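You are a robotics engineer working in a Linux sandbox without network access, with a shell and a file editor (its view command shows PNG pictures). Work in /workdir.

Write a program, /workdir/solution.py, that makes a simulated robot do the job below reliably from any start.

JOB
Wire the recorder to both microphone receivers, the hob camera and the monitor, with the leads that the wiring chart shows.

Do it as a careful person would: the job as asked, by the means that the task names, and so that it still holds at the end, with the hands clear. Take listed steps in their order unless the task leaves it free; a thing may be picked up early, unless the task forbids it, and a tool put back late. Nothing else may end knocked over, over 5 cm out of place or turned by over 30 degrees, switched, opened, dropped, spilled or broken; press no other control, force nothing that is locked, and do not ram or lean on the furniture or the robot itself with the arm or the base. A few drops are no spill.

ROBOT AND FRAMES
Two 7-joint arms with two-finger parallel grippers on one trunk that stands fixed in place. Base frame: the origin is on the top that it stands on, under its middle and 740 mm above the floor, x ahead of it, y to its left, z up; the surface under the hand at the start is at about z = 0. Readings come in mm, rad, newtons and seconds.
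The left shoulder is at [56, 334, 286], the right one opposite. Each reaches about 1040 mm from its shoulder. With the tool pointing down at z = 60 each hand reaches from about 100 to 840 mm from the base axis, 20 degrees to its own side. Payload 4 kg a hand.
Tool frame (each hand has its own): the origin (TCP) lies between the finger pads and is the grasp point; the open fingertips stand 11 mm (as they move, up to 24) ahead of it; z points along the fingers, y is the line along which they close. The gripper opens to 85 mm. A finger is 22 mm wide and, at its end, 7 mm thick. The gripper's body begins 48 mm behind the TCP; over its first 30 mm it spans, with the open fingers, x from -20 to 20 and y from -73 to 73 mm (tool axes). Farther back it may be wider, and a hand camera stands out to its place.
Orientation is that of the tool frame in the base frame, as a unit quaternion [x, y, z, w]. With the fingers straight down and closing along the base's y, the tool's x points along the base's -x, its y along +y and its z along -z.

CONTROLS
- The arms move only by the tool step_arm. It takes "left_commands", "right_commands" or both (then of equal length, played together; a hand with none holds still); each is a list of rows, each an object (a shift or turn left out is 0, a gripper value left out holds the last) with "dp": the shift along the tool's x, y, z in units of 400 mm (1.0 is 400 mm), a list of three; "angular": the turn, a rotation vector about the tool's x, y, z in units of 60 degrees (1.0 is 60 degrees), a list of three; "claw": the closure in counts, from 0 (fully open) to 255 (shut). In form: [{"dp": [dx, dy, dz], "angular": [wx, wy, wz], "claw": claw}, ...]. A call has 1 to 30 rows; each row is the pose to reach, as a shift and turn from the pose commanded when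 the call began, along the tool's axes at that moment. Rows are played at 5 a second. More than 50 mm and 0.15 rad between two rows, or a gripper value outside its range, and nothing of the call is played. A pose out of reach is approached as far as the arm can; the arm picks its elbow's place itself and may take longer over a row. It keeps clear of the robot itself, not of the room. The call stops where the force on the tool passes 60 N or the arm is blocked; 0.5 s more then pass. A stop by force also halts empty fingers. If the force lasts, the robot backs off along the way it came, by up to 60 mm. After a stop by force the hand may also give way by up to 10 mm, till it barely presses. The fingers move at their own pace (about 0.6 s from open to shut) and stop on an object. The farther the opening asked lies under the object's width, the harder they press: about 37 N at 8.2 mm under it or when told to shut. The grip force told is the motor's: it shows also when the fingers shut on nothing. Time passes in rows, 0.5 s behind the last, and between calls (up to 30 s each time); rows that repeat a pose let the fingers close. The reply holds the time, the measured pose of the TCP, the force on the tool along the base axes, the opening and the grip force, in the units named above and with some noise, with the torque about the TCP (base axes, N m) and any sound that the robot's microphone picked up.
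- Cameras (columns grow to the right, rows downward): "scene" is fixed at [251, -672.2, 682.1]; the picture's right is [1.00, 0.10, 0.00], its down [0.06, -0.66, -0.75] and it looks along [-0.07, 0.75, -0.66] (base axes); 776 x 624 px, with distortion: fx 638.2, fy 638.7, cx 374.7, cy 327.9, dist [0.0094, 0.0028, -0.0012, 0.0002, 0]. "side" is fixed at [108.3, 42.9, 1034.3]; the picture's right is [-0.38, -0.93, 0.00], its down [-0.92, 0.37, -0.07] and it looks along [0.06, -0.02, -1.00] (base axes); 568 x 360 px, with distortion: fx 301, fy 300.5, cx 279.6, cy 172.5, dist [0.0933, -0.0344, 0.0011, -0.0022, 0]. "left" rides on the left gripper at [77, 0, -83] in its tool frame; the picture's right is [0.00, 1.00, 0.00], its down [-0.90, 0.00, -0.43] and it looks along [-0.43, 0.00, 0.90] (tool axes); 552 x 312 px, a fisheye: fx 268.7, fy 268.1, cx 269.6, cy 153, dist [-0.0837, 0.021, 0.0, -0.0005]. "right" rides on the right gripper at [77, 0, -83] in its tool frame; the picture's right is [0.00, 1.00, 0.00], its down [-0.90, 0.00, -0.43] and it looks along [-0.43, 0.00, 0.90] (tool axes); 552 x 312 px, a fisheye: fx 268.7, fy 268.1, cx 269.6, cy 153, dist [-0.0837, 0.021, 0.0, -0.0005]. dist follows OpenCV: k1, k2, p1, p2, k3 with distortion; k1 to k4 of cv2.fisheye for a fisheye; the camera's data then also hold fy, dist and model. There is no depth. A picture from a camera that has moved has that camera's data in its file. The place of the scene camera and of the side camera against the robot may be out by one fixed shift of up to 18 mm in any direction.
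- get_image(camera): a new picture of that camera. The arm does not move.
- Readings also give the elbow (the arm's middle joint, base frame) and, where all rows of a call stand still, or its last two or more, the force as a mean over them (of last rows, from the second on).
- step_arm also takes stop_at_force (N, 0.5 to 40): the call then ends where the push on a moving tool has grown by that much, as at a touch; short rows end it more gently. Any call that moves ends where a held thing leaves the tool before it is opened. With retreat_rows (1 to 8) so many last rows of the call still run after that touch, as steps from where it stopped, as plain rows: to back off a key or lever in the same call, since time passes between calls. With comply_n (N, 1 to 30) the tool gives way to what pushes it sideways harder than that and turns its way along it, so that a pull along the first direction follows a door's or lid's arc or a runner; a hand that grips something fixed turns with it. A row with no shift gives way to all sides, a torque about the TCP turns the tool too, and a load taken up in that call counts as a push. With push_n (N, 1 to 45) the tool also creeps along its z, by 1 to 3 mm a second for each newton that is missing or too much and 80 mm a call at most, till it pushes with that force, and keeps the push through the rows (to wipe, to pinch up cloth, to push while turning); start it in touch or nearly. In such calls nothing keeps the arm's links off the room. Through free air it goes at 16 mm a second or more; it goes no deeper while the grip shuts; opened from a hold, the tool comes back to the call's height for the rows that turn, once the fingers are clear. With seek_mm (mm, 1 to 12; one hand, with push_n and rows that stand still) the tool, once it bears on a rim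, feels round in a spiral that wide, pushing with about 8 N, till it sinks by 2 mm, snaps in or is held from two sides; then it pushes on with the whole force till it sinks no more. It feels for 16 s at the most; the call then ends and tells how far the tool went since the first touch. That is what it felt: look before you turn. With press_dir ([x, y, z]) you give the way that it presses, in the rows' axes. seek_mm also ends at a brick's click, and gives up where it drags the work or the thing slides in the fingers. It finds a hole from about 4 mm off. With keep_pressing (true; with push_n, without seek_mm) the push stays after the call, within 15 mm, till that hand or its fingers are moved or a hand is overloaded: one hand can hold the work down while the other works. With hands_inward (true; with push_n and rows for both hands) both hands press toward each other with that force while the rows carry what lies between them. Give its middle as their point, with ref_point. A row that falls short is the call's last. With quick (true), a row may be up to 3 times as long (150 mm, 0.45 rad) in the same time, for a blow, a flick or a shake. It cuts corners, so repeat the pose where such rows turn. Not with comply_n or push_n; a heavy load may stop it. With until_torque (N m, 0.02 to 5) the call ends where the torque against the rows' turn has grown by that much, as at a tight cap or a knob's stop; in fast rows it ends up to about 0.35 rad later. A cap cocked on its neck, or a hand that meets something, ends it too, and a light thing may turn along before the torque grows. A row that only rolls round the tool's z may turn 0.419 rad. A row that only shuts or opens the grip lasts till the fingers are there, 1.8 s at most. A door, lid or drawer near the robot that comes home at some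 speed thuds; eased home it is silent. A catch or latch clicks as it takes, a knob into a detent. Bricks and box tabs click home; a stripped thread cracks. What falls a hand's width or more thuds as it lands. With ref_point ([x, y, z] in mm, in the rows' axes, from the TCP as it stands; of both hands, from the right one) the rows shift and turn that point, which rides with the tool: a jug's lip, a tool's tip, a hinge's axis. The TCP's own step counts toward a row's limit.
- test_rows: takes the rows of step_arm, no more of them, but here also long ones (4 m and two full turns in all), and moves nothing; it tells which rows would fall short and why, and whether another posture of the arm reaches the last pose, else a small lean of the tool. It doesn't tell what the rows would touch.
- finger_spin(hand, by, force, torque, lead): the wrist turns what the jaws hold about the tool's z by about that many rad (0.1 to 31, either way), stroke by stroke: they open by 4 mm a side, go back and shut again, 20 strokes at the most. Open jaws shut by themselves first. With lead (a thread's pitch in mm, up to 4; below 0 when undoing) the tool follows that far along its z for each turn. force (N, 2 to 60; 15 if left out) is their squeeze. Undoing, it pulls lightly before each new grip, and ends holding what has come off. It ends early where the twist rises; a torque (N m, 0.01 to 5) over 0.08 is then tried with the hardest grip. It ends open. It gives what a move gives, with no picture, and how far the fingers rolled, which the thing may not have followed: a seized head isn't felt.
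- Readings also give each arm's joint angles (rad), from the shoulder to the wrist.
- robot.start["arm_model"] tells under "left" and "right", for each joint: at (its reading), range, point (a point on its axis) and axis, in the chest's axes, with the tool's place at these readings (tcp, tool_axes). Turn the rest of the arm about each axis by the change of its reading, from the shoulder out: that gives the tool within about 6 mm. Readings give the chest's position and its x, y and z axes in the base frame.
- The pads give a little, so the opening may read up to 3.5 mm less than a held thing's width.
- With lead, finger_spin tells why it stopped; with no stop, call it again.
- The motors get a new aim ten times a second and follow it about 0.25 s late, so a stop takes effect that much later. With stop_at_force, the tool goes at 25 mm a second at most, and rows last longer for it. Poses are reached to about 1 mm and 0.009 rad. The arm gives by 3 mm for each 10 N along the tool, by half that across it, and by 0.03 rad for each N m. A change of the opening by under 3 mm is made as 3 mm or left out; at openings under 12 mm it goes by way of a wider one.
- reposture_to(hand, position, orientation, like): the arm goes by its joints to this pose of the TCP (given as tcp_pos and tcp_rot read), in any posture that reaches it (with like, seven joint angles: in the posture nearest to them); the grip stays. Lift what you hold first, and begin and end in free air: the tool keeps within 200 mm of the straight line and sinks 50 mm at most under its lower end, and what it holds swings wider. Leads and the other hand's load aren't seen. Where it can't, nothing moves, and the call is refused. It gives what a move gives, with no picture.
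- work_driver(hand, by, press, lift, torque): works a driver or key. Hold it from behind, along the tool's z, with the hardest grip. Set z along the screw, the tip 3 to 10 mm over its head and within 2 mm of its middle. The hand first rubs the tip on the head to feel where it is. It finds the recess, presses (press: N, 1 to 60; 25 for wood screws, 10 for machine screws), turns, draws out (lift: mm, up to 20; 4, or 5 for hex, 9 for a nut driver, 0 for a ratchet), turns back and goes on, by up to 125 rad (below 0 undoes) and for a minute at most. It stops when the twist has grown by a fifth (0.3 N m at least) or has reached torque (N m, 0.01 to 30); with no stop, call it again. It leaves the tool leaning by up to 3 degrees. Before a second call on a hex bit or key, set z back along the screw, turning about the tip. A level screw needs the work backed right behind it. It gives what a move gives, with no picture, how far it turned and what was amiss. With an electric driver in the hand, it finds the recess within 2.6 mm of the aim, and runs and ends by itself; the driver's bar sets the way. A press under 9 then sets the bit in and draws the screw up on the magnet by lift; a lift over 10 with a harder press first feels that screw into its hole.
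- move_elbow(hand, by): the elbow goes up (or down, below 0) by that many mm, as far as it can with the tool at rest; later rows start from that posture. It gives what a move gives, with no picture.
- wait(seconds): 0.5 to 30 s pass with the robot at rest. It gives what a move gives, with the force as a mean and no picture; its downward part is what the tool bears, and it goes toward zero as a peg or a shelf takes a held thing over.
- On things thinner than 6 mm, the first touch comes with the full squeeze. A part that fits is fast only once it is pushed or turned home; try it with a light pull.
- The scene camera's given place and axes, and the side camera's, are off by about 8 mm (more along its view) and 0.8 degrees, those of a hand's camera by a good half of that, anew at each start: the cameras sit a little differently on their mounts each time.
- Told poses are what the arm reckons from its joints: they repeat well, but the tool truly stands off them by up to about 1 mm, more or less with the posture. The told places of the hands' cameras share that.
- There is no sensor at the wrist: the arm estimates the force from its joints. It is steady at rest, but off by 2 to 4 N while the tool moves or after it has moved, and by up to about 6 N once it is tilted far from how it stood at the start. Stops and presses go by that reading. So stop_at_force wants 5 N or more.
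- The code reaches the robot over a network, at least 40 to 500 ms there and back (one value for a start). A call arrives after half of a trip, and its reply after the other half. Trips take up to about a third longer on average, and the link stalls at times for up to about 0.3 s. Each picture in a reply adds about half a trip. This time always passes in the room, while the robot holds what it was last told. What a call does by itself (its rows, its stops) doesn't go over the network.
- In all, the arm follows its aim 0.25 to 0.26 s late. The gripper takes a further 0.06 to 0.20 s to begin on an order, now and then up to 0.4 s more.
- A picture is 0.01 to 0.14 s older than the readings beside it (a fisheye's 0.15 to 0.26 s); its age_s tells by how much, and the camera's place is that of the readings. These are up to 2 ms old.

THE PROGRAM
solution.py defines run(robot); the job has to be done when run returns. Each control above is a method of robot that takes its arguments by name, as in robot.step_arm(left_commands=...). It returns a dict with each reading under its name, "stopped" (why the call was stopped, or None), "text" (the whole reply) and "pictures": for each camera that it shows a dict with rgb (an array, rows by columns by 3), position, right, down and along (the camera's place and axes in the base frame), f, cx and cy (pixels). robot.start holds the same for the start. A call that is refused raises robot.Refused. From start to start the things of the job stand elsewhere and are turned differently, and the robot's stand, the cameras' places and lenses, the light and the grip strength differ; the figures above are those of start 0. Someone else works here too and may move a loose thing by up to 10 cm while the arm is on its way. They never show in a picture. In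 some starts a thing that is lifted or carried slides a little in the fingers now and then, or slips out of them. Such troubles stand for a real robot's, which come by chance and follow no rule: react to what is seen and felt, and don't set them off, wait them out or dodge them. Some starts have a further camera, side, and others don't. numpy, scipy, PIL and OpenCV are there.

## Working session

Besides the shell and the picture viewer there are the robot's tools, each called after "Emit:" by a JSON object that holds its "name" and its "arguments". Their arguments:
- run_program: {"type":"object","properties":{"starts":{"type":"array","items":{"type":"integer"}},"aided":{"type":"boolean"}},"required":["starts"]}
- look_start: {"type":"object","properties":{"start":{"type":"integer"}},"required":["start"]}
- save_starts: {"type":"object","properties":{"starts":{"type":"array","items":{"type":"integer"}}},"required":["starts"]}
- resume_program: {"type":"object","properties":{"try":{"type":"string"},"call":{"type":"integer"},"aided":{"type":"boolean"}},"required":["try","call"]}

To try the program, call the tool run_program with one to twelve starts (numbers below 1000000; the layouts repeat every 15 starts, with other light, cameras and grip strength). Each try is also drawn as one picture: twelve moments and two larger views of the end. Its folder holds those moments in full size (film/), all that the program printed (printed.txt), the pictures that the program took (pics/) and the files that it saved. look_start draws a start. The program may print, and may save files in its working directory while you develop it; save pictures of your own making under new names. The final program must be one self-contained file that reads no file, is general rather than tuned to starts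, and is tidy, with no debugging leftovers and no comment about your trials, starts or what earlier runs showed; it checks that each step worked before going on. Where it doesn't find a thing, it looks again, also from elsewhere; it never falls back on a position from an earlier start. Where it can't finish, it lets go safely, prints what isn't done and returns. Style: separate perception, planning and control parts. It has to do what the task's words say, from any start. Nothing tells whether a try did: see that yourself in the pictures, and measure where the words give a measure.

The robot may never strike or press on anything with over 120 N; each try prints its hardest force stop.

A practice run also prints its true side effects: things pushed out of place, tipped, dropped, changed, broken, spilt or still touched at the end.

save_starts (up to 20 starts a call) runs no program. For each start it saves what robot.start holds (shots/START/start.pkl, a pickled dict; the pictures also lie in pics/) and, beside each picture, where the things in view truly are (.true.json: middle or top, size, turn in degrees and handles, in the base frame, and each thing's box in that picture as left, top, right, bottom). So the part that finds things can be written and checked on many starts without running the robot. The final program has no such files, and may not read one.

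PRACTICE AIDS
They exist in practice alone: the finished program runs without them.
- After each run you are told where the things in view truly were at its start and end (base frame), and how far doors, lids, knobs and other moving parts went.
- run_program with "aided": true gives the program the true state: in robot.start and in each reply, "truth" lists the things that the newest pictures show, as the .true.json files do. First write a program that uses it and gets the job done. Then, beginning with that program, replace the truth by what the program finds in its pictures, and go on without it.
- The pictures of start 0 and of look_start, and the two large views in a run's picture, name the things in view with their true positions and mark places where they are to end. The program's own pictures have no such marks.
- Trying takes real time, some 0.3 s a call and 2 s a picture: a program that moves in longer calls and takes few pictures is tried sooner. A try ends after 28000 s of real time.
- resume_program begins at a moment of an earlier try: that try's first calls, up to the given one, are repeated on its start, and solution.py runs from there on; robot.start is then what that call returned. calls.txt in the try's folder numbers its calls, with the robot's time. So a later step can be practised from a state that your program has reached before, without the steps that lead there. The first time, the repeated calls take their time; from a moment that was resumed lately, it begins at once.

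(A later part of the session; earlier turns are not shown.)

View /workdir/tmp/end155.png

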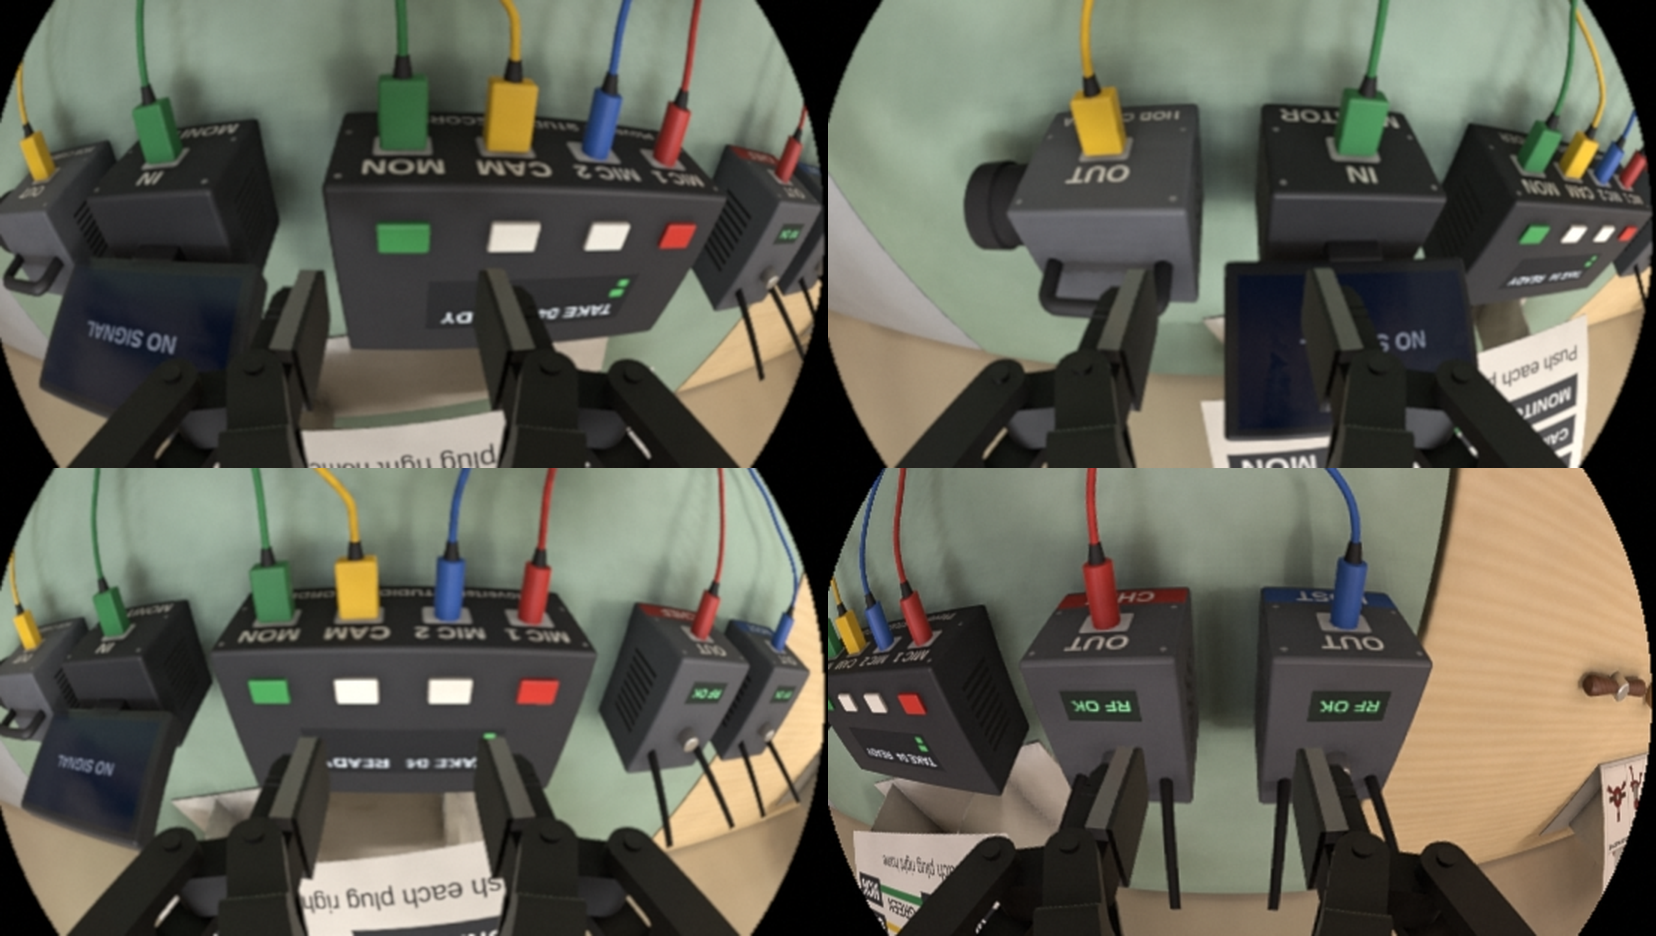

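Emit:
{"name": "run_program", "arguments": {"starts": [162,163,164,177,178,179,185,186,188,191,195,204]}}

```text
start 162: the program ran to its end; ended at 757 s after 388 calls; force stops 0; side effects: none; picture: runs/029_start162/film.png
truly, at the start (base frame, mm): blue lead middle [280.0, 240.0, 3.0]; blue jack plug middle [258.0, 81.0, 8.0], turned 152.0 degrees; blue jack plug middle [215.0, 103.0, 8.0], turned 152.0 degrees; red lead middle [141.0, 96.0, 3.0]; red jack plug middle [256.0, -12.0, 8.0], turned -142.0 degrees; red jack plug middle [218.0, -42.0, 8.0], turned -142.0 degrees; yellow lead middle [292.0, -256.0, 3.0]; yellow video plug middle [298.0, -106.0, 6.0], turned 20.0 degrees; yellow video plug middle [253.0, -122.0, 6.0], turned 20.0 degrees; green lead middle [148.0, -242.0, 3.0]; green video plug middle [142.0, -95.0, 6.0], turned 12.0 degrees; green video plug middle [95.0, -105.0, 6.0], turned 12.0 degrees; wiring chart middle [604.0, 53.0, 178.0], turned -95.0 degrees
truly, at the end (base frame, mm): blue lead middle [182.0, 189.0, 19.0]; blue jack plug middle [313.0, 345.0, 42.0], turned -90.0 degrees; blue jack plug middle [313.0, 39.0, 42.0], turned -90.0 degrees; red lead middle [162.0, 158.0, 20.0]; red jack plug middle [313.0, 225.0, 42.0], turned -90.0 degrees; red jack plug middle [313.0, 87.0, 42.0], turned -90.0 degrees; yellow lead middle [201.0, -166.0, 25.0]; yellow video plug middle [302.0, -310.0, 42.0], turned -90.0 degrees; yellow video plug middle [302.0, -9.0, 42.0], turned -90.0 degrees; green lead middle [185.0, -155.0, 25.0]; green video plug middle [302.0, -185.0, 43.0], turned -90.0 degrees; green video plug middle [302.0, -57.0, 42.0], turned -89.0 degrees; press handle middle [380.0, 710.0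, 12.0], turned -90.0 degrees; press spindle middle [380.0, 870.0, 56.0], turned -90.0 degrees
All four leads are plugged in at both ends.

start 163: the program ran to its end; ended at 720 s after 364 calls; force stops 0; side effects: none; picture: runs/029_start163/film.png
truly, at the start (base frame, mm): blue lead middle [202.0, 238.0, 5.0]; blue jack plug middle [256.0, 99.0, 7.0], turned -176.0 degrees; blue jack plug middle [206.0, 73.0, 7.0], turned -171.0 degrees; red lead middle [155.0, 249.0, 4.0]; red jack plug middle [110.0, 98.0, 7.0], turned 160.0 degrees; red jack plug middle [68.0, 118.0, 7.0], turned 154.0 degrees; yellow lead middle [262.0, -185.0, 3.0]; yellow video plug middle [261.0, -35.0, 6.0], turned 16.0 degrees; yellow video plug middle [215.0, -49.0, 6.0], turned 16.0 degrees; green lead middle [183.0, -171.0, 3.0]; green video plug middle [165.0, -24.0, 6.0], turned 17.0 degrees; green video plug middle [119.0, -38.0, 6.0], turned 17.0 degrees; wiring chart middle [575.0, -31.0, 178.0], turned -90.0 degrees
truly, at the end (base frame, mm): blue lead middle [221.0, 218.0, 25.0]; blue jack plug middle [313.0, 345.0, 42.0], turned -90.0 degrees; blue jack plug middle [313.0, 39.0, 42.0], turned -90.0 degrees; red lead middle [164.0, 176.0, 22.0]; red jack plug middle [313.0, 225.0, 42.0], turned -90.0 degrees; red jack plug middle [313.0, 87.0, 42.0], turned -90.0 degrees; yellow lead middle [236.0, -167.0, 26.0]; yellow video plug middle [302.0, -310.0, 42.0], turned -91.0 degrees; yellow video plug middle [302.0, -9.0, 42.0], turned -90.0 degrees; green lead middle [167.0, -138.0, 16.0]; green video plug middle [302.0, -185.0, 42.0], turned -91.0 degrees; green video plug middle [302.0, -57.0, 42.0], turned -90.0 degrees; press handle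 middle [380.0, 710.0, 12.0], turned -90.0 degrees; press spindle middle [380.0, 870.0, 56.0], turned -90.0 degrees
The yellow lead: the right hand did not arrive (stopped in row 3 (right hand): the held thing left the tool; the commanded pose is now the measured one).
All four leads are plugged in at both ends.

start 164: the program ran to its end; ended at 1242 s after 600 calls; force stops 0; side effects: none; picture: runs/029_start164/film.png
truly, at the start (base frame, mm): blue lead middle [285.0, 117.0, 4.0]; blue jack plug middle [290.0, -43.0, 8.0], turned 160.0 degrees; blue jack plug middle [245.0, -26.0, 8.0], turned 160.0 degrees; red lead middle [255.0, 255.0, 3.0]; red jack plug middle [275.0, 99.0, 8.0], turned 179.0 degrees; red jack plug middle [227.0, 100.0, 8.0], turned 179.0 degrees; yellow lead middle [243.0, -272.0, 3.0]; yellow video plug middle [291.0, -132.0, 6.0], turned -9.0 degrees; yellow video plug middle [244.0, -124.0, 6.0], turned -9.0 degrees; green lead middle [73.0, -162.0, 3.0]; green video plug middle [150.0, -36.0, 6.0], turned -22.0 degrees; green video plug middle [105.0, -18.0, 6.0], turned -22.0 degrees; wiring chart middle [618.0, 26.0, 178.0], turned -88.0 degrees
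truly, at the end (base frame, mm): blue lead middle [223.0, 191.0, 40.0]; blue jack plug middle [313.0, 345.0, 42.0], turned -91.0 degrees; blue jack plug middle [313.0, 39.0, 42.0], turned -90.0 degrees; red lead middle [178.0, 191.0, 19.0]; red jack plug middle [313.0, 225.0, 42.0], turned -90.0 degrees; red jack plug middle [313.0, 87.0, 42.0], turned -90.0 degrees; yellow lead middle [181.0, -160.0, 18.0]; yellow video plug middle [302.0, -310.0, 42.0], turned -91.0 degrees; yellow video plug middle [302.0, -9.0, 42.0], turned -90.0 degrees; green lead middle [161.0, -116.0, 19.0]; green video plug middle [302.0, -185.0, 42.0], turned -90.0 degrees; green video plug middle [302.0, -57.0, 40.0], turned -90.0 degrees; press handle middle [380.0, 710.0, 12.0], turned -90.0 degrees; press spindle middle [380.0, 870.0, 56.0], turned -90.0 degrees
The red lead: the fingers hold 6.8 mm instead of 4.6 mm.
The blue lead: the fingers hold 7.9 mm instead of 4.6 mm.
The blue lead: the plug did not go home.
All four leads are plugged in at both ends.

start 177: the program ran to its end; ended at 829 s after 403 calls; force stops 0; side effects: none; picture: runs/029_start177/film.png
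truly, at the start (base frame, mm): blue lead middle [280.0, 240.0, 3.0]; blue jack plug middle [258.0, 81.0, 8.0], turned 152.0 degrees; blue jack plug middle [215.0, 103.0, 8.0], turned 152.0 degrees; red lead middle [141.0, 96.0, 3.0]; red jack plug middle [256.0, -12.0, 8.0], turned -142.0 degrees; red jack plug middle [218.0, -42.0, 8.0], turned -142.0 degrees; yellow lead middle [292.0, -256.0, 3.0]; yellow video plug middle [298.0, -106.0, 6.0], turned 20.0 degrees; yellow video plug middle [253.0, -122.0, 6.0], turned 20.0 degrees; green lead middle [148.0, -242.0, 3.0]; green video plug middle [142.0, -95.0, 6.0], turned 12.0 degrees; green video plug middle [95.0, -105.0, 6.0], turned 12.0 degrees; wiring chart middle [604.0, 53.0, 178.0], turned -95.0 degrees
truly, at the end (base frame, mm): blue lead middle [214.0, 199.0, 23.0]; blue jack plug middle [313.0, 39.0, 42.0], turned -90.0 degrees; blue jack plug middle [313.0, 345.0, 42.0], turned -90.0 degrees; red lead middle [161.0, 159.0, 20.0]; red jack plug middle [313.0, 225.0, 42.0], turned -90.0 degrees; red jack plug middle [313.0, 87.0, 42.0], turned -90.0 degrees; yellow lead middle [194.0, -166.0, 21.0]; yellow video plug middle [302.0, -310.0, 42.0], turned -90.0 degrees; yellow video plug middle [302.0, -9.0, 42.0], turned -89.0 degrees; green lead middle [179.0, -146.0, 24.0]; green video plug middle [302.0, -185.0, 42.0], turned -90.0 degrees; green video plug middle [303.0, -57.0, 42.0], turned -90.0 degrees; press handle middle [380.0, 710.0, 12.0], turned -90.0 degrees
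All four leads are plugged in at both ends.

start 178: the program ran to its end; ended at 711 s after 371 calls; force stops 0; side effects: none; picture: runs/029_start178/film.png
truly, at the start (base frame, mm): blue lead middle [202.0, 238.0, 5.0]; blue jack plug middle [256.0, 99.0, 7.0], turned -176.0 degrees; blue jack plug middle [206.0, 73.0, 7.0], turned -171.0 degrees; red lead middle [155.0, 249.0, 4.0]; red jack plug middle [110.0, 98.0, 7.0], turned 160.0 degrees; red jack plug middle [68.0, 118.0, 7.0], turned 154.0 degrees; yellow lead middle [262.0, -185.0, 3.0]; yellow video plug middle [261.0, -35.0, 6.0], turned 16.0 degrees; yellow video plug middle [215.0, -49.0, 6.0], turned 16.0 degrees; green lead middle [184.0, -171.0, 3.0]; green video plug middle [165.0, -24.0, 6.0], turned 17.0 degrees; green video plug middle [119.0, -38.0, 6.0], turned 17.0 degrees; wiring chart middle [575.0, -31.0, 178.0], turned -90.0 degrees
truly, at the end (base frame, mm): blue lead middle [218.0, 219.0, 25.0]; blue jack plug middle [313.0, 345.0, 42.0], turned -90.0 degrees; blue jack plug middle [313.0, 39.0, 42.0], turned -91.0 degrees; red lead middle [166.0, 182.0, 22.0]; red jack plug middle [313.0, 225.0, 42.0], turned -90.0 degrees; red jack plug middle [313.0, 87.0, 42.0], turned -90.0 degrees; yellow lead middle [182.0, -168.0, 22.0]; yellow video plug middle [302.0, -310.0, 42.0], turned -90.0 degrees; yellow video plug middle [302.0, -9.0, 42.0], turned -90.0 degrees; green lead middle [161.0, -124.0, 22.0]; green video plug middle [302.0, -185.0, 42.0], turned -90.0 degrees; green video plug middle [302.0, -57.0, 42.0], turned -90.0 degrees; press handle middle [380.0, 710.0, 12.0], turned -90.0 degrees; press spindle middle [380.0, 870.0, 56.0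], turned -90.0 degrees
All four leads are plugged in at both ends.

start 179: the program ran to its end; ended at 785 s after 414 calls; force stops 1, the hardest at 70 N; side effects: none; picture: runs/029_start179/film.png
truly, at the start (base frame, mm): blue lead middle [286.0, 117.0, 4.0]; blue jack plug middle [290.0, -43.0, 8.0], turned 160.0 degrees; blue jack plug middle [245.0, -26.0, 8.0], turned 160.0 degrees; red lead middle [255.0, 255.0, 3.0]; red jack plug middle [275.0, 99.0, 8.0], turned 179.0 degrees; red jack plug middle [227.0, 100.0, 8.0], turned 179.0 degrees; yellow lead middle [243.0, -272.0, 3.0]; yellow video plug middle [291.0, -132.0, 6.0], turned -9.0 degrees; yellow video plug middle [244.0, -125.0, 6.0], turned -9.0 degrees; green lead middle [73.0, -162.0, 3.0]; green video plug middle [150.0, -36.0, 6.0], turned -22.0 degrees; green video plug middle [105.0, -18.0, 6.0], turned -22.0 degrees; wiring chart middle [618.0, 26.0, 178.0], turned -88.0 degrees
truly, at the end (base frame, mm): blue lead middle [272.0, 163.0, 61.0]; blue jack plug middle [313.0, 345.0, 42.0], turned -90.0 degrees; blue jack plug middle [313.0, 39.0, 42.0], turned -90.0 degrees; red lead middle [165.0, 173.0, 17.0]; red jack plug middle [313.0, 225.0, 42.0], turned -90.0 degrees; red jack plug middle [313.0, 87.0, 42.0], turned -90.0 degrees; yellow lead middle [181.0, -162.0, 19.0]; yellow video plug middle [302.0, -310.0, 42.0], turned -90.0 degrees; yellow video plug middle [302.0, -9.0, 42.0], turned -90.0 degrees; green lead middle [161.0, -123.0, 20.0]; green video plug middle [302.0, -185.0, 42.0], turned -90.0 degrees; green video plug middle [302.0, -57.0, 42.0], turned -90.0 degrees; press handle middle [380.0, 710.0, 12.0], turned -90.0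 degrees
No look with the right hand: the right arm did not arrive (stopped (right hand): the force on the tool passed its limit at 70 N (the readings are from after the stop); the commanded pose is now the measured one).
All four leads are plugged in at both ends.

start 185: the program ran to its end; ended at 880 s after 435 calls; force stops 0; side effects: none; picture: runs/029_start185/film.png
truly, at the start (base frame, mm): blue lead middle [295.0, 595.0, 3.0]; blue jack plug middle [293.0, 435.0, 8.0], turned 154.0 degrees; blue jack plug middle [250.0, 456.0, 8.0], turned 154.0 degrees; red lead middle [62.0, 622.0, 3.0]; red jack plug middle [134.0, 482.0, 8.0], turned -161.0 degrees; red jack plug middle [89.0, 467.0, 8.0], turned -161.0 degrees; yellow lead middle [221.0, 170.0, 3.0]; yellow video plug middle [230.0, 317.0, 6.0], turned 6.0 degrees; yellow video plug middle [182.0, 312.0, 6.0], turned 6.0 degrees; green lead middle [117.0, 90.0, 3.0]; green video plug middle [120.0, 237.0, 6.0], turned 9.0 degrees; green video plug middle [72.0, 230.0, 6.0], turned 9.0 degrees; wiring chart middle [605.0, 251.0, 178.0], turned -72.0 degrees
truly, at the end (base frame, mm): blue lead middle [184.0, 483.0, 21.0]; blue jack plug middle [313.0, 645.0, 42.0], turned -90.0 degrees; blue jack plug middle [313.0, 339.0, 42.0], turned -90.0 degrees; red lead middle [163.0, 466.0, 19.0]; red jack plug middle [313.0, 525.0, 42.0], turned -90.0 degrees; red jack plug middle [313.0, 387.0, 42.0], turned -90.0 degrees; yellow lead middle [182.0, 133.0, 22.0]; yellow video plug middle [302.0, -10.0, 42.0], turned -90.0 degrees; yellow video plug middle [302.0, 291.0, 42.0], turned -90.0 degrees; green lead middle [160.0, 177.0, 22.0]; green video plug middle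 [302.0, 115.0, 42.0], turned -90.0 degrees; green video plug middle [302.0, 243.0, 43.0], turned -90.0 degrees
All four leads are plugged in at both ends.

start 186: the program ran to its end; ended at 943 s after 490 calls; force stops 0; side effects: none; picture: runs/029_start186/film.png
truly, at the start (base frame, mm): blue lead middle [287.0, 547.0, 3.0]; blue jack plug middle [284.0, 387.0, 8.0], turned 162.0 degrees; blue jack plug middle [238.0, 402.0, 8.0], turned 162.0 degrees; red lead middle [102.0, 593.0, 3.0]; red jack plug middle [115.0, 436.0, 8.0], turned 176.0 degrees; red jack plug middle [67.0, 440.0, 8.0], turned 176.0 degrees; yellow lead middle [312.0, 137.0, 34.0]; yellow video plug middle [289.0, 271.0, 6.0], turned 21.0 degrees; yellow video plug middle [244.0, 254.0, 6.0], turned 21.0 degrees; green lead middle [172.0, 43.0, 3.0]; green video plug middle [168.0, 191.0, 6.0], turned 11.0 degrees; green video plug middle [121.0, 181.0, 6.0], turned 11.0 degrees; wiring chart middle [594.0, 253.0, 178.0], turned -101.0 degrees
truly, at the end (base frame, mm): blue lead middle [182.0, 490.0, 19.0]; blue jack plug middle [313.0, 645.0, 42.0], turned -90.0 degrees; blue jack plug middle [313.0, 339.0, 42.0], turned -91.0 degrees; red lead middle [172.0, 456.0, 21.0]; red jack plug middle [313.0, 387.0, 42.0], turned -90.0 degrees; red jack plug middle [313.0, 525.0, 42.0], turned -90.0 degrees; yellow lead middle [275.0, 121.0, 32.0]; yellow video plug middle [302.0, -10.0, 42.0], turned -90.0 degrees; yellow video plug middle [302.0, 291.0, 42.0], turned -90.0 degrees; green lead middle [160.0, 180.0, 21.0]; green video plug middle [302.0, 117.0, 43.0], turned -94.0 degrees; green video plug middle [302.0, 243.0, 42.0], turned -90.0 degrees
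All four leads are plugged in at both ends.

start 188: the program ran to its end; ended at 973 s after 509 calls; force stops 0; side effects: none; picture: runs/029_start188/film.png
truly, at the start (base frame, mm): blue lead middle [154.0, 580.0, 7.0]; blue jack plug middle [237.0, 446.0, 7.0], turned 33.0 degrees; blue jack plug middle [194.0, 435.0, 8.0], turned 12.0 degrees; red lead middle [120.0, 591.0, 4.0]; red jack plug middle [143.0, 438.0, 7.0], turned -178.0 degrees; red jack plug middle [94.0, 433.0, 7.0], turned -178.0 degrees; yellow lead middle [276.0, 44.0, 3.0]; yellow video plug middle [256.0, 193.0, 6.0], turned 27.0 degrees; yellow video plug middle [213.0, 171.0, 6.0], turned 27.0 degrees; green lead middle [112.0, 178.0, 3.0]; green video plug middle [211.0, 287.0, 6.0], turned -33.0 degrees; green video plug middle [171.0, 313.0, 6.0], turned -33.0 degrees; wiring chart middle [604.0, 220.0, 178.0], turned -96.0 degrees
truly, at the end (base frame, mm): blue lead middle [190.0, 491.0, 27.0]; blue jack plug middle [313.0, 645.0, 42.0], turned 90.0 degrees; blue jack plug middle [313.0, 339.0, 42.0], turned -90.0 degrees; red lead middle [161.0, 459.0, 21.0]; red jack plug middle [313.0, 525.0, 42.0], turned -90.0 degrees; red jack plug middle [313.0, 387.0, 42.0], turned -90.0 degrees; yellow lead middle [181.0, 147.0, 21.0]; yellow video plug middle [302.0, -10.0, 41.0], turned -91.0 degrees; yellow video plug middle [302.0, 291.0, 42.0], turned -90.0 degrees; green lead middle [162.0, 168.0, 20.0]; green video plug middle [302.0, 115.0, 42.0], turned -90.0 degrees; green video plug middle [302.0, 243.0, 43.0], turned -90.0 degrees
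The blue lead: the plug did not go home.
All four leads are plugged in at both ends.

start 191: the program ran to its end; ended at 1108 s after 552 calls; force stops 0; side effects: none; picture: runs/029_start191/film.png
truly, at the start (base frame, mm): blue lead middle [210.0, 534.0, 3.0]; blue jack plug middle [297.0, 404.0, 8.0], turned -158.0 degrees; blue jack plug middle [254.0, 381.0, 8.0], turned -154.0 degrees; red lead middle [176.0, 641.0, 4.0]; red jack plug middle [155.0, 483.0, 8.0], turned 166.0 degrees; red jack plug middle [108.0, 500.0, 8.0], turned 166.0 degrees; yellow lead middle [187.0, 156.0, 3.0]; yellow video plug middle [197.0, 292.0, 6.0], turned -12.0 degrees; yellow video plug middle [150.0, 302.0, 6.0], turned -12.0 degrees; green lead middle [95.0, -4.0, 3.0]; green video plug middle [154.0, 131.0, 6.0], turned -14.0 degrees; green video plug middle [108.0, 142.0, 6.0], turned -14.0 degrees; wiring chart middle [602.0, 414.0, 178.0], turned -93.0 degrees
truly, at the end (base frame, mm): blue lead middle [183.0, 490.0, 20.0]; blue jack plug middle [313.0, 645.0, 42.0], turned -90.0 degrees; blue jack plug middle [313.0, 339.0, 42.0], turned -91.0 degrees; red lead middle [163.0, 469.0, 19.0]; red jack plug middle [313.0, 525.0, 42.0], turned -90.0 degrees; red jack plug middle [313.0, 387.0, 42.0], turned -90.0 degrees; yellow lead middle [182.0, 132.0, 24.0]; yellow video plug middle [302.0, -10.0, 42.0], turned -90.0 degrees; yellow video plug middle [302.0, 291.0, 42.0], turned -89.0 degrees; green lead middle [162.0, 166.0, 17.0]; green video plug middle [302.0, 115.0, 41.0], turned -90.0 degrees; green video plug middle [302.0, 243.0, 42.0], turned -90.0 degrees
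All four leads are plugged in at both ends.

start 195: the program ran to its end; ended at 760 s after 356 calls; force stops 0; side effects: none; picture: runs/029_start195/film.png
truly, at the start (base frame, mm): blue lead middle [192.0, 317.0, 4.0]; blue jack plug middle [234.0, 172.0, 8.0], turned -178.0 degrees; blue jack plug middle [192.0, 154.0, 8.0], turned -175.0 degrees; red lead middle [153.0, 249.0, 3.0]; red jack plug middle [109.0, 97.0, 8.0], turned 155.0 degrees; red jack plug middle [66.0, 118.0, 8.0], turned 156.0 degrees; yellow lead middle [224.0, -139.0, 5.0]; yellow video plug middle [254.0, 4.0, 6.0], turned 0.0 degrees; yellow video plug middle [206.0, 9.0, 6.0], turned -7.0 degrees; green lead middle [191.0, -208.0, 3.0]; green video plug middle [120.0, -81.0, 6.0], turned 38.0 degrees; green video plug middle [87.0, -103.0, 6.0], turned 35.0 degrees; wiring chart middle [614.0, -50.0, 178.0], turned -94.0 degrees
truly, at the end (base frame, mm): blue lead middle [184.0, 201.0, 19.0]; blue jack plug middle [313.0, 345.0, 42.0], turned -90.0 degrees; blue jack plug middle [313.0, 39.0, 42.0], turned -90.0 degrees; red lead middle [162.0, 159.0, 20.0]; red jack plug middle [313.0, 225.0, 42.0], turned -90.0 degrees; red jack plug middle [313.0, 87.0, 42.0], turned -90.0 degrees; yellow lead middle [184.0, -172.0, 21.0]; yellow video plug middle [302.0, -310.0, 42.0], turned -91.0 degrees; yellow video plug middle [302.0, -9.0, 42.0], turned -90.0 degrees; green lead middle [161.0, -127.0, 22.0]; green video plug middle [302.0, -185.0, 42.0], turned -90.0 degrees; green video plug middle [303.0, -57.0, 42.0], turned -90.0 degrees; press handle middle [380.0, 710.0, 12.0], turned -90.0 degrees; press spindle middle [380.0, 870.0, 56.0],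 turned -90.0 degrees
All four leads are plugged in at both ends.

start 204: the program ran to its end; ended at 1094 s after 559 calls; force stops 0; side effects: none; picture: runs/029_start204/film.png
truly, at the start (base frame, mm): blue lead middle [292.0, 335.0, 3.0]; blue jack plug middle [271.0, 176.0, 8.0], turned 149.0 degrees; blue jack plug middle [229.0, 201.0, 8.0], turned 149.0 degrees; red lead middle [23.0, 187.0, 3.0]; red jack plug middle [138.0, 79.0, 8.0], turned -142.0 degrees; red jack plug middle [100.0, 49.0, 8.0], turned -142.0 degrees; yellow lead middle [274.0, -301.0, 3.0]; yellow video plug middle [307.0, -157.0, 6.0], turned -4.0 degrees; yellow video plug middle [259.0, -154.0, 6.0], turned -4.0 degrees; green lead middle [224.0, -174.0, 3.0]; green video plug middle [225.0, -23.0, 6.0], turned 25.0 degrees; green video plug middle [181.0, -44.0, 6.0], turned 25.0 degrees; wiring chart middle [622.0, 41.0, 178.0], turned -87.0 degrees
truly, at the end (base frame, mm): blue lead middle [183.0, 187.0, 18.0]; blue jack plug middle [313.0, 345.0, 42.0], turned -90.0 degrees; blue jack plug middle [313.0, 39.0, 42.0], turned -90.0 degrees; red lead middle [162.0, 158.0, 19.0]; red jack plug middle [313.0, 225.0, 42.0], turned -90.0 degrees; red jack plug middle [313.0, 87.0, 42.0], turned -90.0 degrees; yellow lead middle [184.0, -169.0, 23.0]; yellow video plug middle [302.0, -310.0, 42.0], turned -90.0 degrees; yellow video plug middle [302.0, -9.0, 42.0], turned -90.0 degrees; green lead middle [163.0, -101.0, 22.0]; green video plug middle [303.0, -185.0, 42.0], turned -90.0 degrees; green video plug middle [302.0, -57.0, 42.0], turned -90.0 degrees; press handle middle [380.0, 710.0, 12.0], turned -90.0 degrees; press spindle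 middle [380.0, 870.0, 56.0], turned -90.0 degrees
All four leads are plugged in at both ends.
```

```bash
cd /workdir && grep -n -i "force on the tool\|passed" runs/029_start179/calls.txt | head; wc -l runs/029_start179/calls.txt; head -c 1500 runs/029_start179/calls.txt; echo; ls runs/029_start179/pics | tr '\n' ' '
```

```text
414 runs/029_start179/calls.txt
1 1.6 s step_arm
2 3.0 s step_arm
3 4.5 s step_arm
4 5.9 s step_arm
5 8.0 s reposture_to
6 10.0 s reposture_to
7 12.1 s reposture_to
8 14.4 s reposture_to
9 16.7 s reposture_to
10 17.8 s wait
11 17.9 s get_image
12 20.3 s reposture_to
13 22.4 s reposture_to
14 24.4 s reposture_to
15 26.6 s reposture_to
16 28.8 s reposture_to
17 30.9 s reposture_to
18 32.1 s wait
19 32.2 s get_image
20 34.5 s reposture_to
21 36.5 s reposture_to
22 37.7 s wait
23 37.8 s get_image
24 39.7 s reposture_to
25 40.8 s wait
26 40.9 s get_image
27 43.7 s reposture_to
28 46.4 s reposture_to
29 48.9 s reposture_to
30 50.0 s wait
31 50.2 s get_image
32 53.1 s reposture_to
33 55.9 s reposture_to
34 57.0 s wait
35 57.1 s get_image
36 59.6 s reposture_to
37 61.8 s reposture_to
38 64.0 s reposture_to
39 66.2 s reposture_to
40 68.2 s reposture_to
41 70.4 s reposture_to
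42 71.5 s wait
43 71.6 s get_image
44 73.5 s reposture_to
45 74.6 s wait
46 74.7 s get_image
47 77.3 s reposture_to
48 79.8 s reposture_to
49 82.5 s reposture_to
50 83.6 s wait
51 83.7 s get_image
52 86.1 s reposture_to
53 88.1 s reposture_to
54 90.1 s reposture_to
55 91.3 s wait
56 91.4 s get_image
57 94.8 s reposture_to
58 97.1 s reposture_to
59 99.8 s reposture_to
60 102.2 s reposture_to
61 104.5 s reposture_to
62 106.8 s reposture_to
63 107.9 s wait
64 108.0 s get_image
65 113.0 s reposture_to
66 115.5 s reposture_to
67 118.1 s reposture_to
68 119.2 s wait
69 119.4 s get_image
70 122.2 s step_arm
71 122.3 s test_rows
72 124.2 s step_arm
73 1
000_left.json 000_left.png 000_right.json 000_right.png 000_scene.json 000_scene.png 000_side.json 000_side.png 014_right.json 014_right.png 024_left.json 024_left.png 029_left.json 029_left.png 032_left.json 032_left.png 039_left.json 039_left.png 044_left.json 044_left.png 054_right.json 054_right.png 058_right.json 058_right.png 064_right.json 064_right.png 071_right.json 071_right.png 081_left.json 081_left.png 088_left.json 088_left.png 099_left.json 099_left.png 112_left.json 112_left.png 116_left.json 116_left.png 119_left.json 119_left.png 129_right.json 129_right.png 149_right.json 149_right.png 152_right.json 152_right.png 158_right.json 158_right.png 169_right.json 169_right.png 179_right.json 179_right.png 182_right.json 182_right.png 186_right.json 186_right.png 191_right.json 191_right.png 201_right.json 201_right.png 212_right.json 212_right.png 215_right.json 215_right.png 218_right.json 218_right.png 223_right.json 223_right.png 226_right.json 226_right.png 236_right.json 236_right.png 244_right.json 244_right.png 256_left.json 256_left.png 261_left.json 261_left.png 265_left.json 265_left.png 280_left.json 280_left.png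 284_left.json 284_left.png 290_left.json 290_left.png 299_left.json 299_left.png 308_left.json 308_left.png 311_left.json 311_left.png 315_left.json 315_left.png 320_left.json 320_left.png 329_left.json 329_left.png 338_left.json 338_left.png 341_left.json 341_left.png 344_left.json 344_left.png 348_left.json 348_left.png 358_left.json 358_left.png 366_left.json 366_left.png 370_left.json 370_left.png 373_left.json 373_left.png 378_left.json 378_left.png 395_left.json 395_left.png 398_left.json 398_left.png 404_left.json 404_left.png 422_left.json 422_left.png 425_left.json 425_left.png 430_left.json 430_left.png 439_left.json 439_left.png 447_left.json 447_left.png 452_left.json 452_left.png 456_left.json 456_left.png 462_left.json 462_left.png 
```

View /workdir/runs/029_start179/film.png

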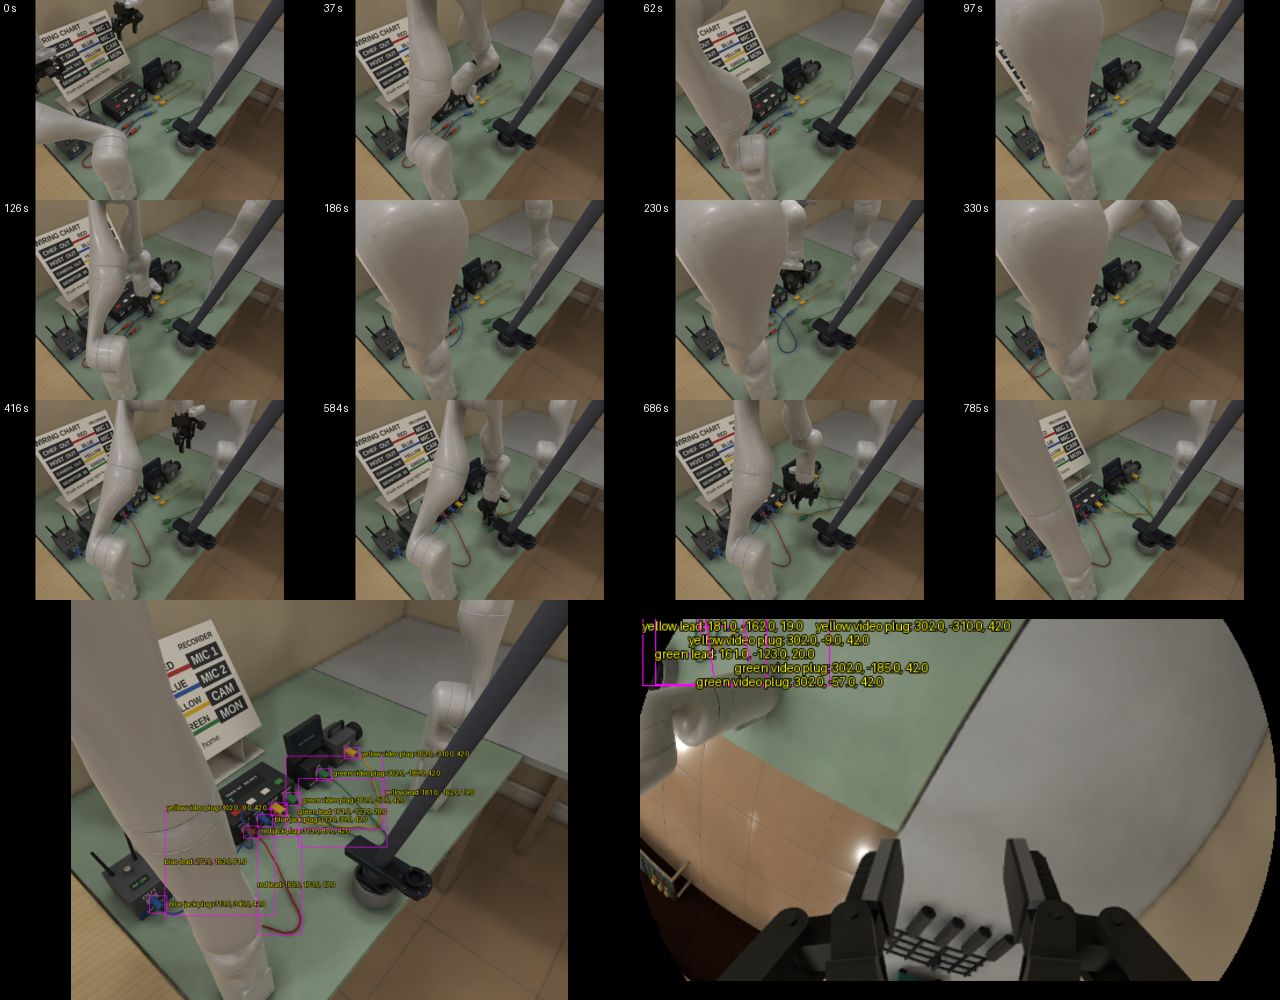

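```bash
cd /workdir && wc -l src/*.py && cat src/5*.py
```

```text
   143 src/1_geometry.py
   279 src/2_perception.py
   410 src/2b_plugs.py
   307 src/3a_arm.py
    13 src/3b_views.py
   590 src/3c_moves.py
   322 src/4_control.py
   244 src/5_job.py
  2308 total


# ======================================================================================
# The job
# ======================================================================================

class Survey:
    """Finds and names the sockets, calibrates the hand cameras on them and reads the chart."""

    def __init__(self, arms):
        self.arms = arms
        self.pictures = []
        self.sightings = []

    def _look(self, side, target, heading, distance):
        picture = self.arms.look(*views(target, heading, 35, distance), sides=(side,))
        if picture:
            self.pictures.append(picture)
            self.sightings += find_plates(picture)

    def find_sockets(self):
        for side, y, distance in (("right", -170, 300), ("left", 170, 300), ("left", 500, 300), ("right", -500, 300),
                                  ("right", -80, 240), ("right", 120, 240), ("left", 350, 240), ("left", 650, 240)):
            self._look(side, (np.mean(SEARCH_RANGE), y, SOCKET_HEIGHT), 0, distance)
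            sockets = name_sockets(locate_sockets(self.sightings))
            if sockets:
                self.arms.room.set_devices(sockets)
                return sockets
        raise Setback("the sockets were not all found")

    def calibrate(self, side, sockets):
        """Looks at the sockets within the arm's reach from both sides and from the front."""
        base = self.arms.models[side].base
        places = np.array([socket.pose[:3, 3] for socket in sockets.values()])
        middle = places.mean(axis=0)
        middle[1] = np.clip((middle[1] + base[1]) / 2, places[:, 1].min() + 100, places[:, 1].max() - 100)
        for heading, distance in ((35, 230), (0, 210), (-35, 230))[::1 if side == "left" else -1]:
            self._look(side, middle, heading, distance)

    def read_chart(self, sockets):
        x, y, _ = sockets["CAM"].pose[:3, 3] + [CHART_BEHIND, 0, 0]
        for beside, distance in ((0, 450), (150, 430), (-150, 430), (0, 560)):
            picture = self.arms.look(*views((x, y + beside, 200), 0, 65, distance))
            colours = picture and read_chart(picture, x)
            if colours:
                return dict(zip(colours, CHART_ROWS))
        raise Setback("the wiring chart could not be read")

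    def run(self):
        """Gives the sockets by name, and the names of each lead's two sockets by its colour."""
        sockets = self.find_sockets()
        self.calibrate("left", sockets)
        leads = self.read_chart(sockets)
        self.calibrate("right", sockets)
        sockets = name_sockets(locate_sockets(self.sightings)) or sockets
        self.arms.room.set_devices(sockets)
        measure_ground(self.pictures, sockets)
        return sockets, leads


class Wiring:
    """Plugs in one lead after the other, looking at the table anew before every move."""
    ROUNDS = 4
    MOVES_FOR_A_LEAD = 12   # in each round
    CLEARING_MOVES = 3      # to get another lead's plugs away from a lead's sockets
    STANDING_OUT = 2.7      # a plug that is further out than this is not home

    def __init__(self, arms, sockets, leads):
        self.arms = arms
        self.sockets = sockets
        self.leads = leads
        self.colours = {name: colour for colour, names in leads.items() for name in names}
        self.table = Table(sockets, {colour: sockets[names[0]].shape for colour, names in leads.items()})
        self.planner = MovePlanner(arms.room, self.table, sockets)
        self.seated = set()     # sockets whose plug was heard to snap in and is seen to be home
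        self.clearing_left = dict.fromkeys(leads, self.CLEARING_MOVES)

    def open_sockets(self, colour):
        return [name for name in self.leads[colour] if name not in self.seated]

    def inspect(self, names):
        """Looks at the sockets from close by, and once more from the side at those that don't seem right."""
        for heading in (0, 30):
            waiting, names = sorted(names, key=lambda name: self.sockets[name].pose[1, 3]), []
            while waiting:
                places = np.array([self.sockets[name].pose[:3, 3] for name in waiting])
                count = np.sum(places[:, 1] < places[0, 1] + 150)
                picture = self.arms.look(*views(places[:count].mean(axis=0), heading, 15, 180 + 12 * count))
                for name in waiting[:count]:
                    out = picture and self.table.inspect(picture, name, self.colours[name])
                    if out is None or out > self.STANDING_OUT:
                        names.append(name)
                waiting = waiting[count:]
        self.seated -= set(names)

    def _look_down(self, x, y, distance):
        picture = self.arms.look(*views((x, y, 0), 0, 0, distance))
        if picture:
            self.table.add(picture)

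    def find_plugs(self, colour):
        """Looks down from both sides of where the lead was last seen, then from elsewhere, then along its cable."""
        table = self.table
        y = table.last_seen.get(colour, np.mean([self.sockets[name].pose[1, 3] for name in self.leads[colour]]))
        way = 1 if self.arms.working_hand.pose[1, 3] < y else -1
        spots = ((130, -100), (130, 100), (130, -260), (130, 260), (210, 0), (60, 0), (130, -450), (130, 450))
        for number, (before, beside) in enumerate(spots):
            well_seen = all(plug.sure and table.baseline(plug) > 110 for plug in table.loose(colour))
            if not table.missing(colour) and (well_seen or number > 3):
                break
            self._look_down(table.ground.front - before, y + way * beside, 400)
        for _ in range(4):
            if table.missing(colour) and (spot := table.unexplored(colour)) is not None:
                self._look_down(*spot[:2], 220)
        return table.loose(colour)

    def tasks(self, colour):
        """What could be moved next for the lead, the most pressing first, as plugs with the sockets to make way for.

        Another lead's plug that lies close before one of its sockets would later be out of the fingers' reach.
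        """
        names = self.open_sockets(colour)
        part_way = [self.table.inserted[name] for name in names if name in self.table.inserted]
        places = np.array([self.sockets[name].pose[:2, 3] for name in names])
        in_the_way = [plug for plug in self.table.plugs if plug.colour != colour and self.open_sockets(plug.colour)
                      and (np.abs(plug.place - places) < CRAMPED - 10).all(axis=1).any()]
        clearing = [([plug], names) for plug in in_the_way if self.clearing_left[colour] > 0]
        return [([plug], ()) for plug in part_way] + clearing + [(self.table.loose(colour), ())]

    def choose(self, colour):
        for plugs, make_way in self.tasks(colour):
            names = self.open_sockets(plugs[0].colour if plugs else colour)
            move = self.planner.best_move(plugs, names, self.arms.starts(), make_way=make_way)
            if move:
                return move, make_way
        return None, ()

    def plan(self, colour):
        """Chooses a move, brings the hand over its spot, and settles the move from a close look."""
        self.find_plugs(colour)
        for tolerance in (2, 4, np.inf):
            move, make_way = self.choose(colour)
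            if move is None:
                return None
            hand = self.arms.go(move.side, move.posture)
            if move.plug.socket:
                return move
            self.table.add(hand.picture())
            plugs = list(filter(move.plug.is_at, self.table.plugs))
            if not plugs:
                self.table.forget(but_last=True)
                raise Setback("a plug no longer lies where it was seen")
            settled = self.planner.best_move(plugs, self.open_sockets(move.plug.colour), {move.side: (hand.posture, 0)},
                                             near=move.spot, make_way=make_way)
            if settled and settled.cost < move.cost + tolerance:
                self.clearing_left[colour] -= bool(make_way)
                return settled
            self.planner.failed.append(move.path[GRASP])
        return None

    def carry_out(self, move):
        handling = Handling(self.arms.hands[move.side], move)
        heard_before = len(self.arms.link.sounds)
        touched = {move.plug.socket} - {None}
        try:
            handling.take()
            handling.carry()
            if move.socket:
                touched.add(move.socket)
                handling.plug_in(self.sockets[move.socket])
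                self.seated.add(move.socket)
            else:
                handling.lay_down()
        except Setback:
            self.planner.note_failure(move)
            if handling.holding:
                touched = {move.plug.socket} - {None}
                handling.put_back(self.planner.way_back(move, handling.hand.pose))
            raise
        finally:
            if handling.taken and not touched:
                self.planner.note_shift(move, handling.hand.pose)
            self.table.note_width(move.plug, handling.felt_width)
            self.table.forget()
            self._withdraw(handling)
            if "pop" in self.arms.link.sounds[heard_before:]:
                touched |= set(self.table.inserted)
            self.inspect(touched)

    @staticmethod
    def _withdraw(handling):
        try:
            handling.let_go()
        except Setback as setback:
            print(f"On letting go, {setback}.")

    def wire(self, colour):
        impasses = 0
        for _ in range(self.MOVES_FOR_A_LEAD):
            if not self.open_sockets(colour) or impasses == 2:
                return
            try:
                move = self.plan(colour)
                if move:
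                    self.carry_out(move)
                else:
                    impasses += 1
                    self.table.forget()
            except Setback as setback:
                print(f"The {colour} lead: {setback}.")

    def order(self):
        """The leads in the job's order; of the two microphones', the one with a plug nearer the devices goes first."""
        first, second, *rest = self.leads
        nearness = {colour: max((plug.place[0] for plug in self.find_plugs(colour)), default=0)
                    for colour in (first, second)}
        return sorted(nearness, key=nearness.get, reverse=True) + rest

    def run(self):
        colours = self.order()
        for _ in range(self.ROUNDS):
            for colour in colours:
                self.wire(colour)
            self.inspect(self.seated)
            if len(self.seated) == len(self.sockets):
                return


def run(robot):
    arms = Arms(robot)
    wiring = None
    try:
        arms.rise()
        wiring = Wiring(arms, *Survey(arms).run())
        wiring.run()
    except Setback as setback:
        print(f"Stopped: {setback}.")
    finally:
        arms.retire()
    missing = [name for row in CHART_ROWS for name in row if wiring is None or name not in wiring.seated]
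    if missing:
        print(f"Not done: no plug is home in {', '.join(missing)}.")
    else:
        print("All four leads are plugged in at both ends.")
```

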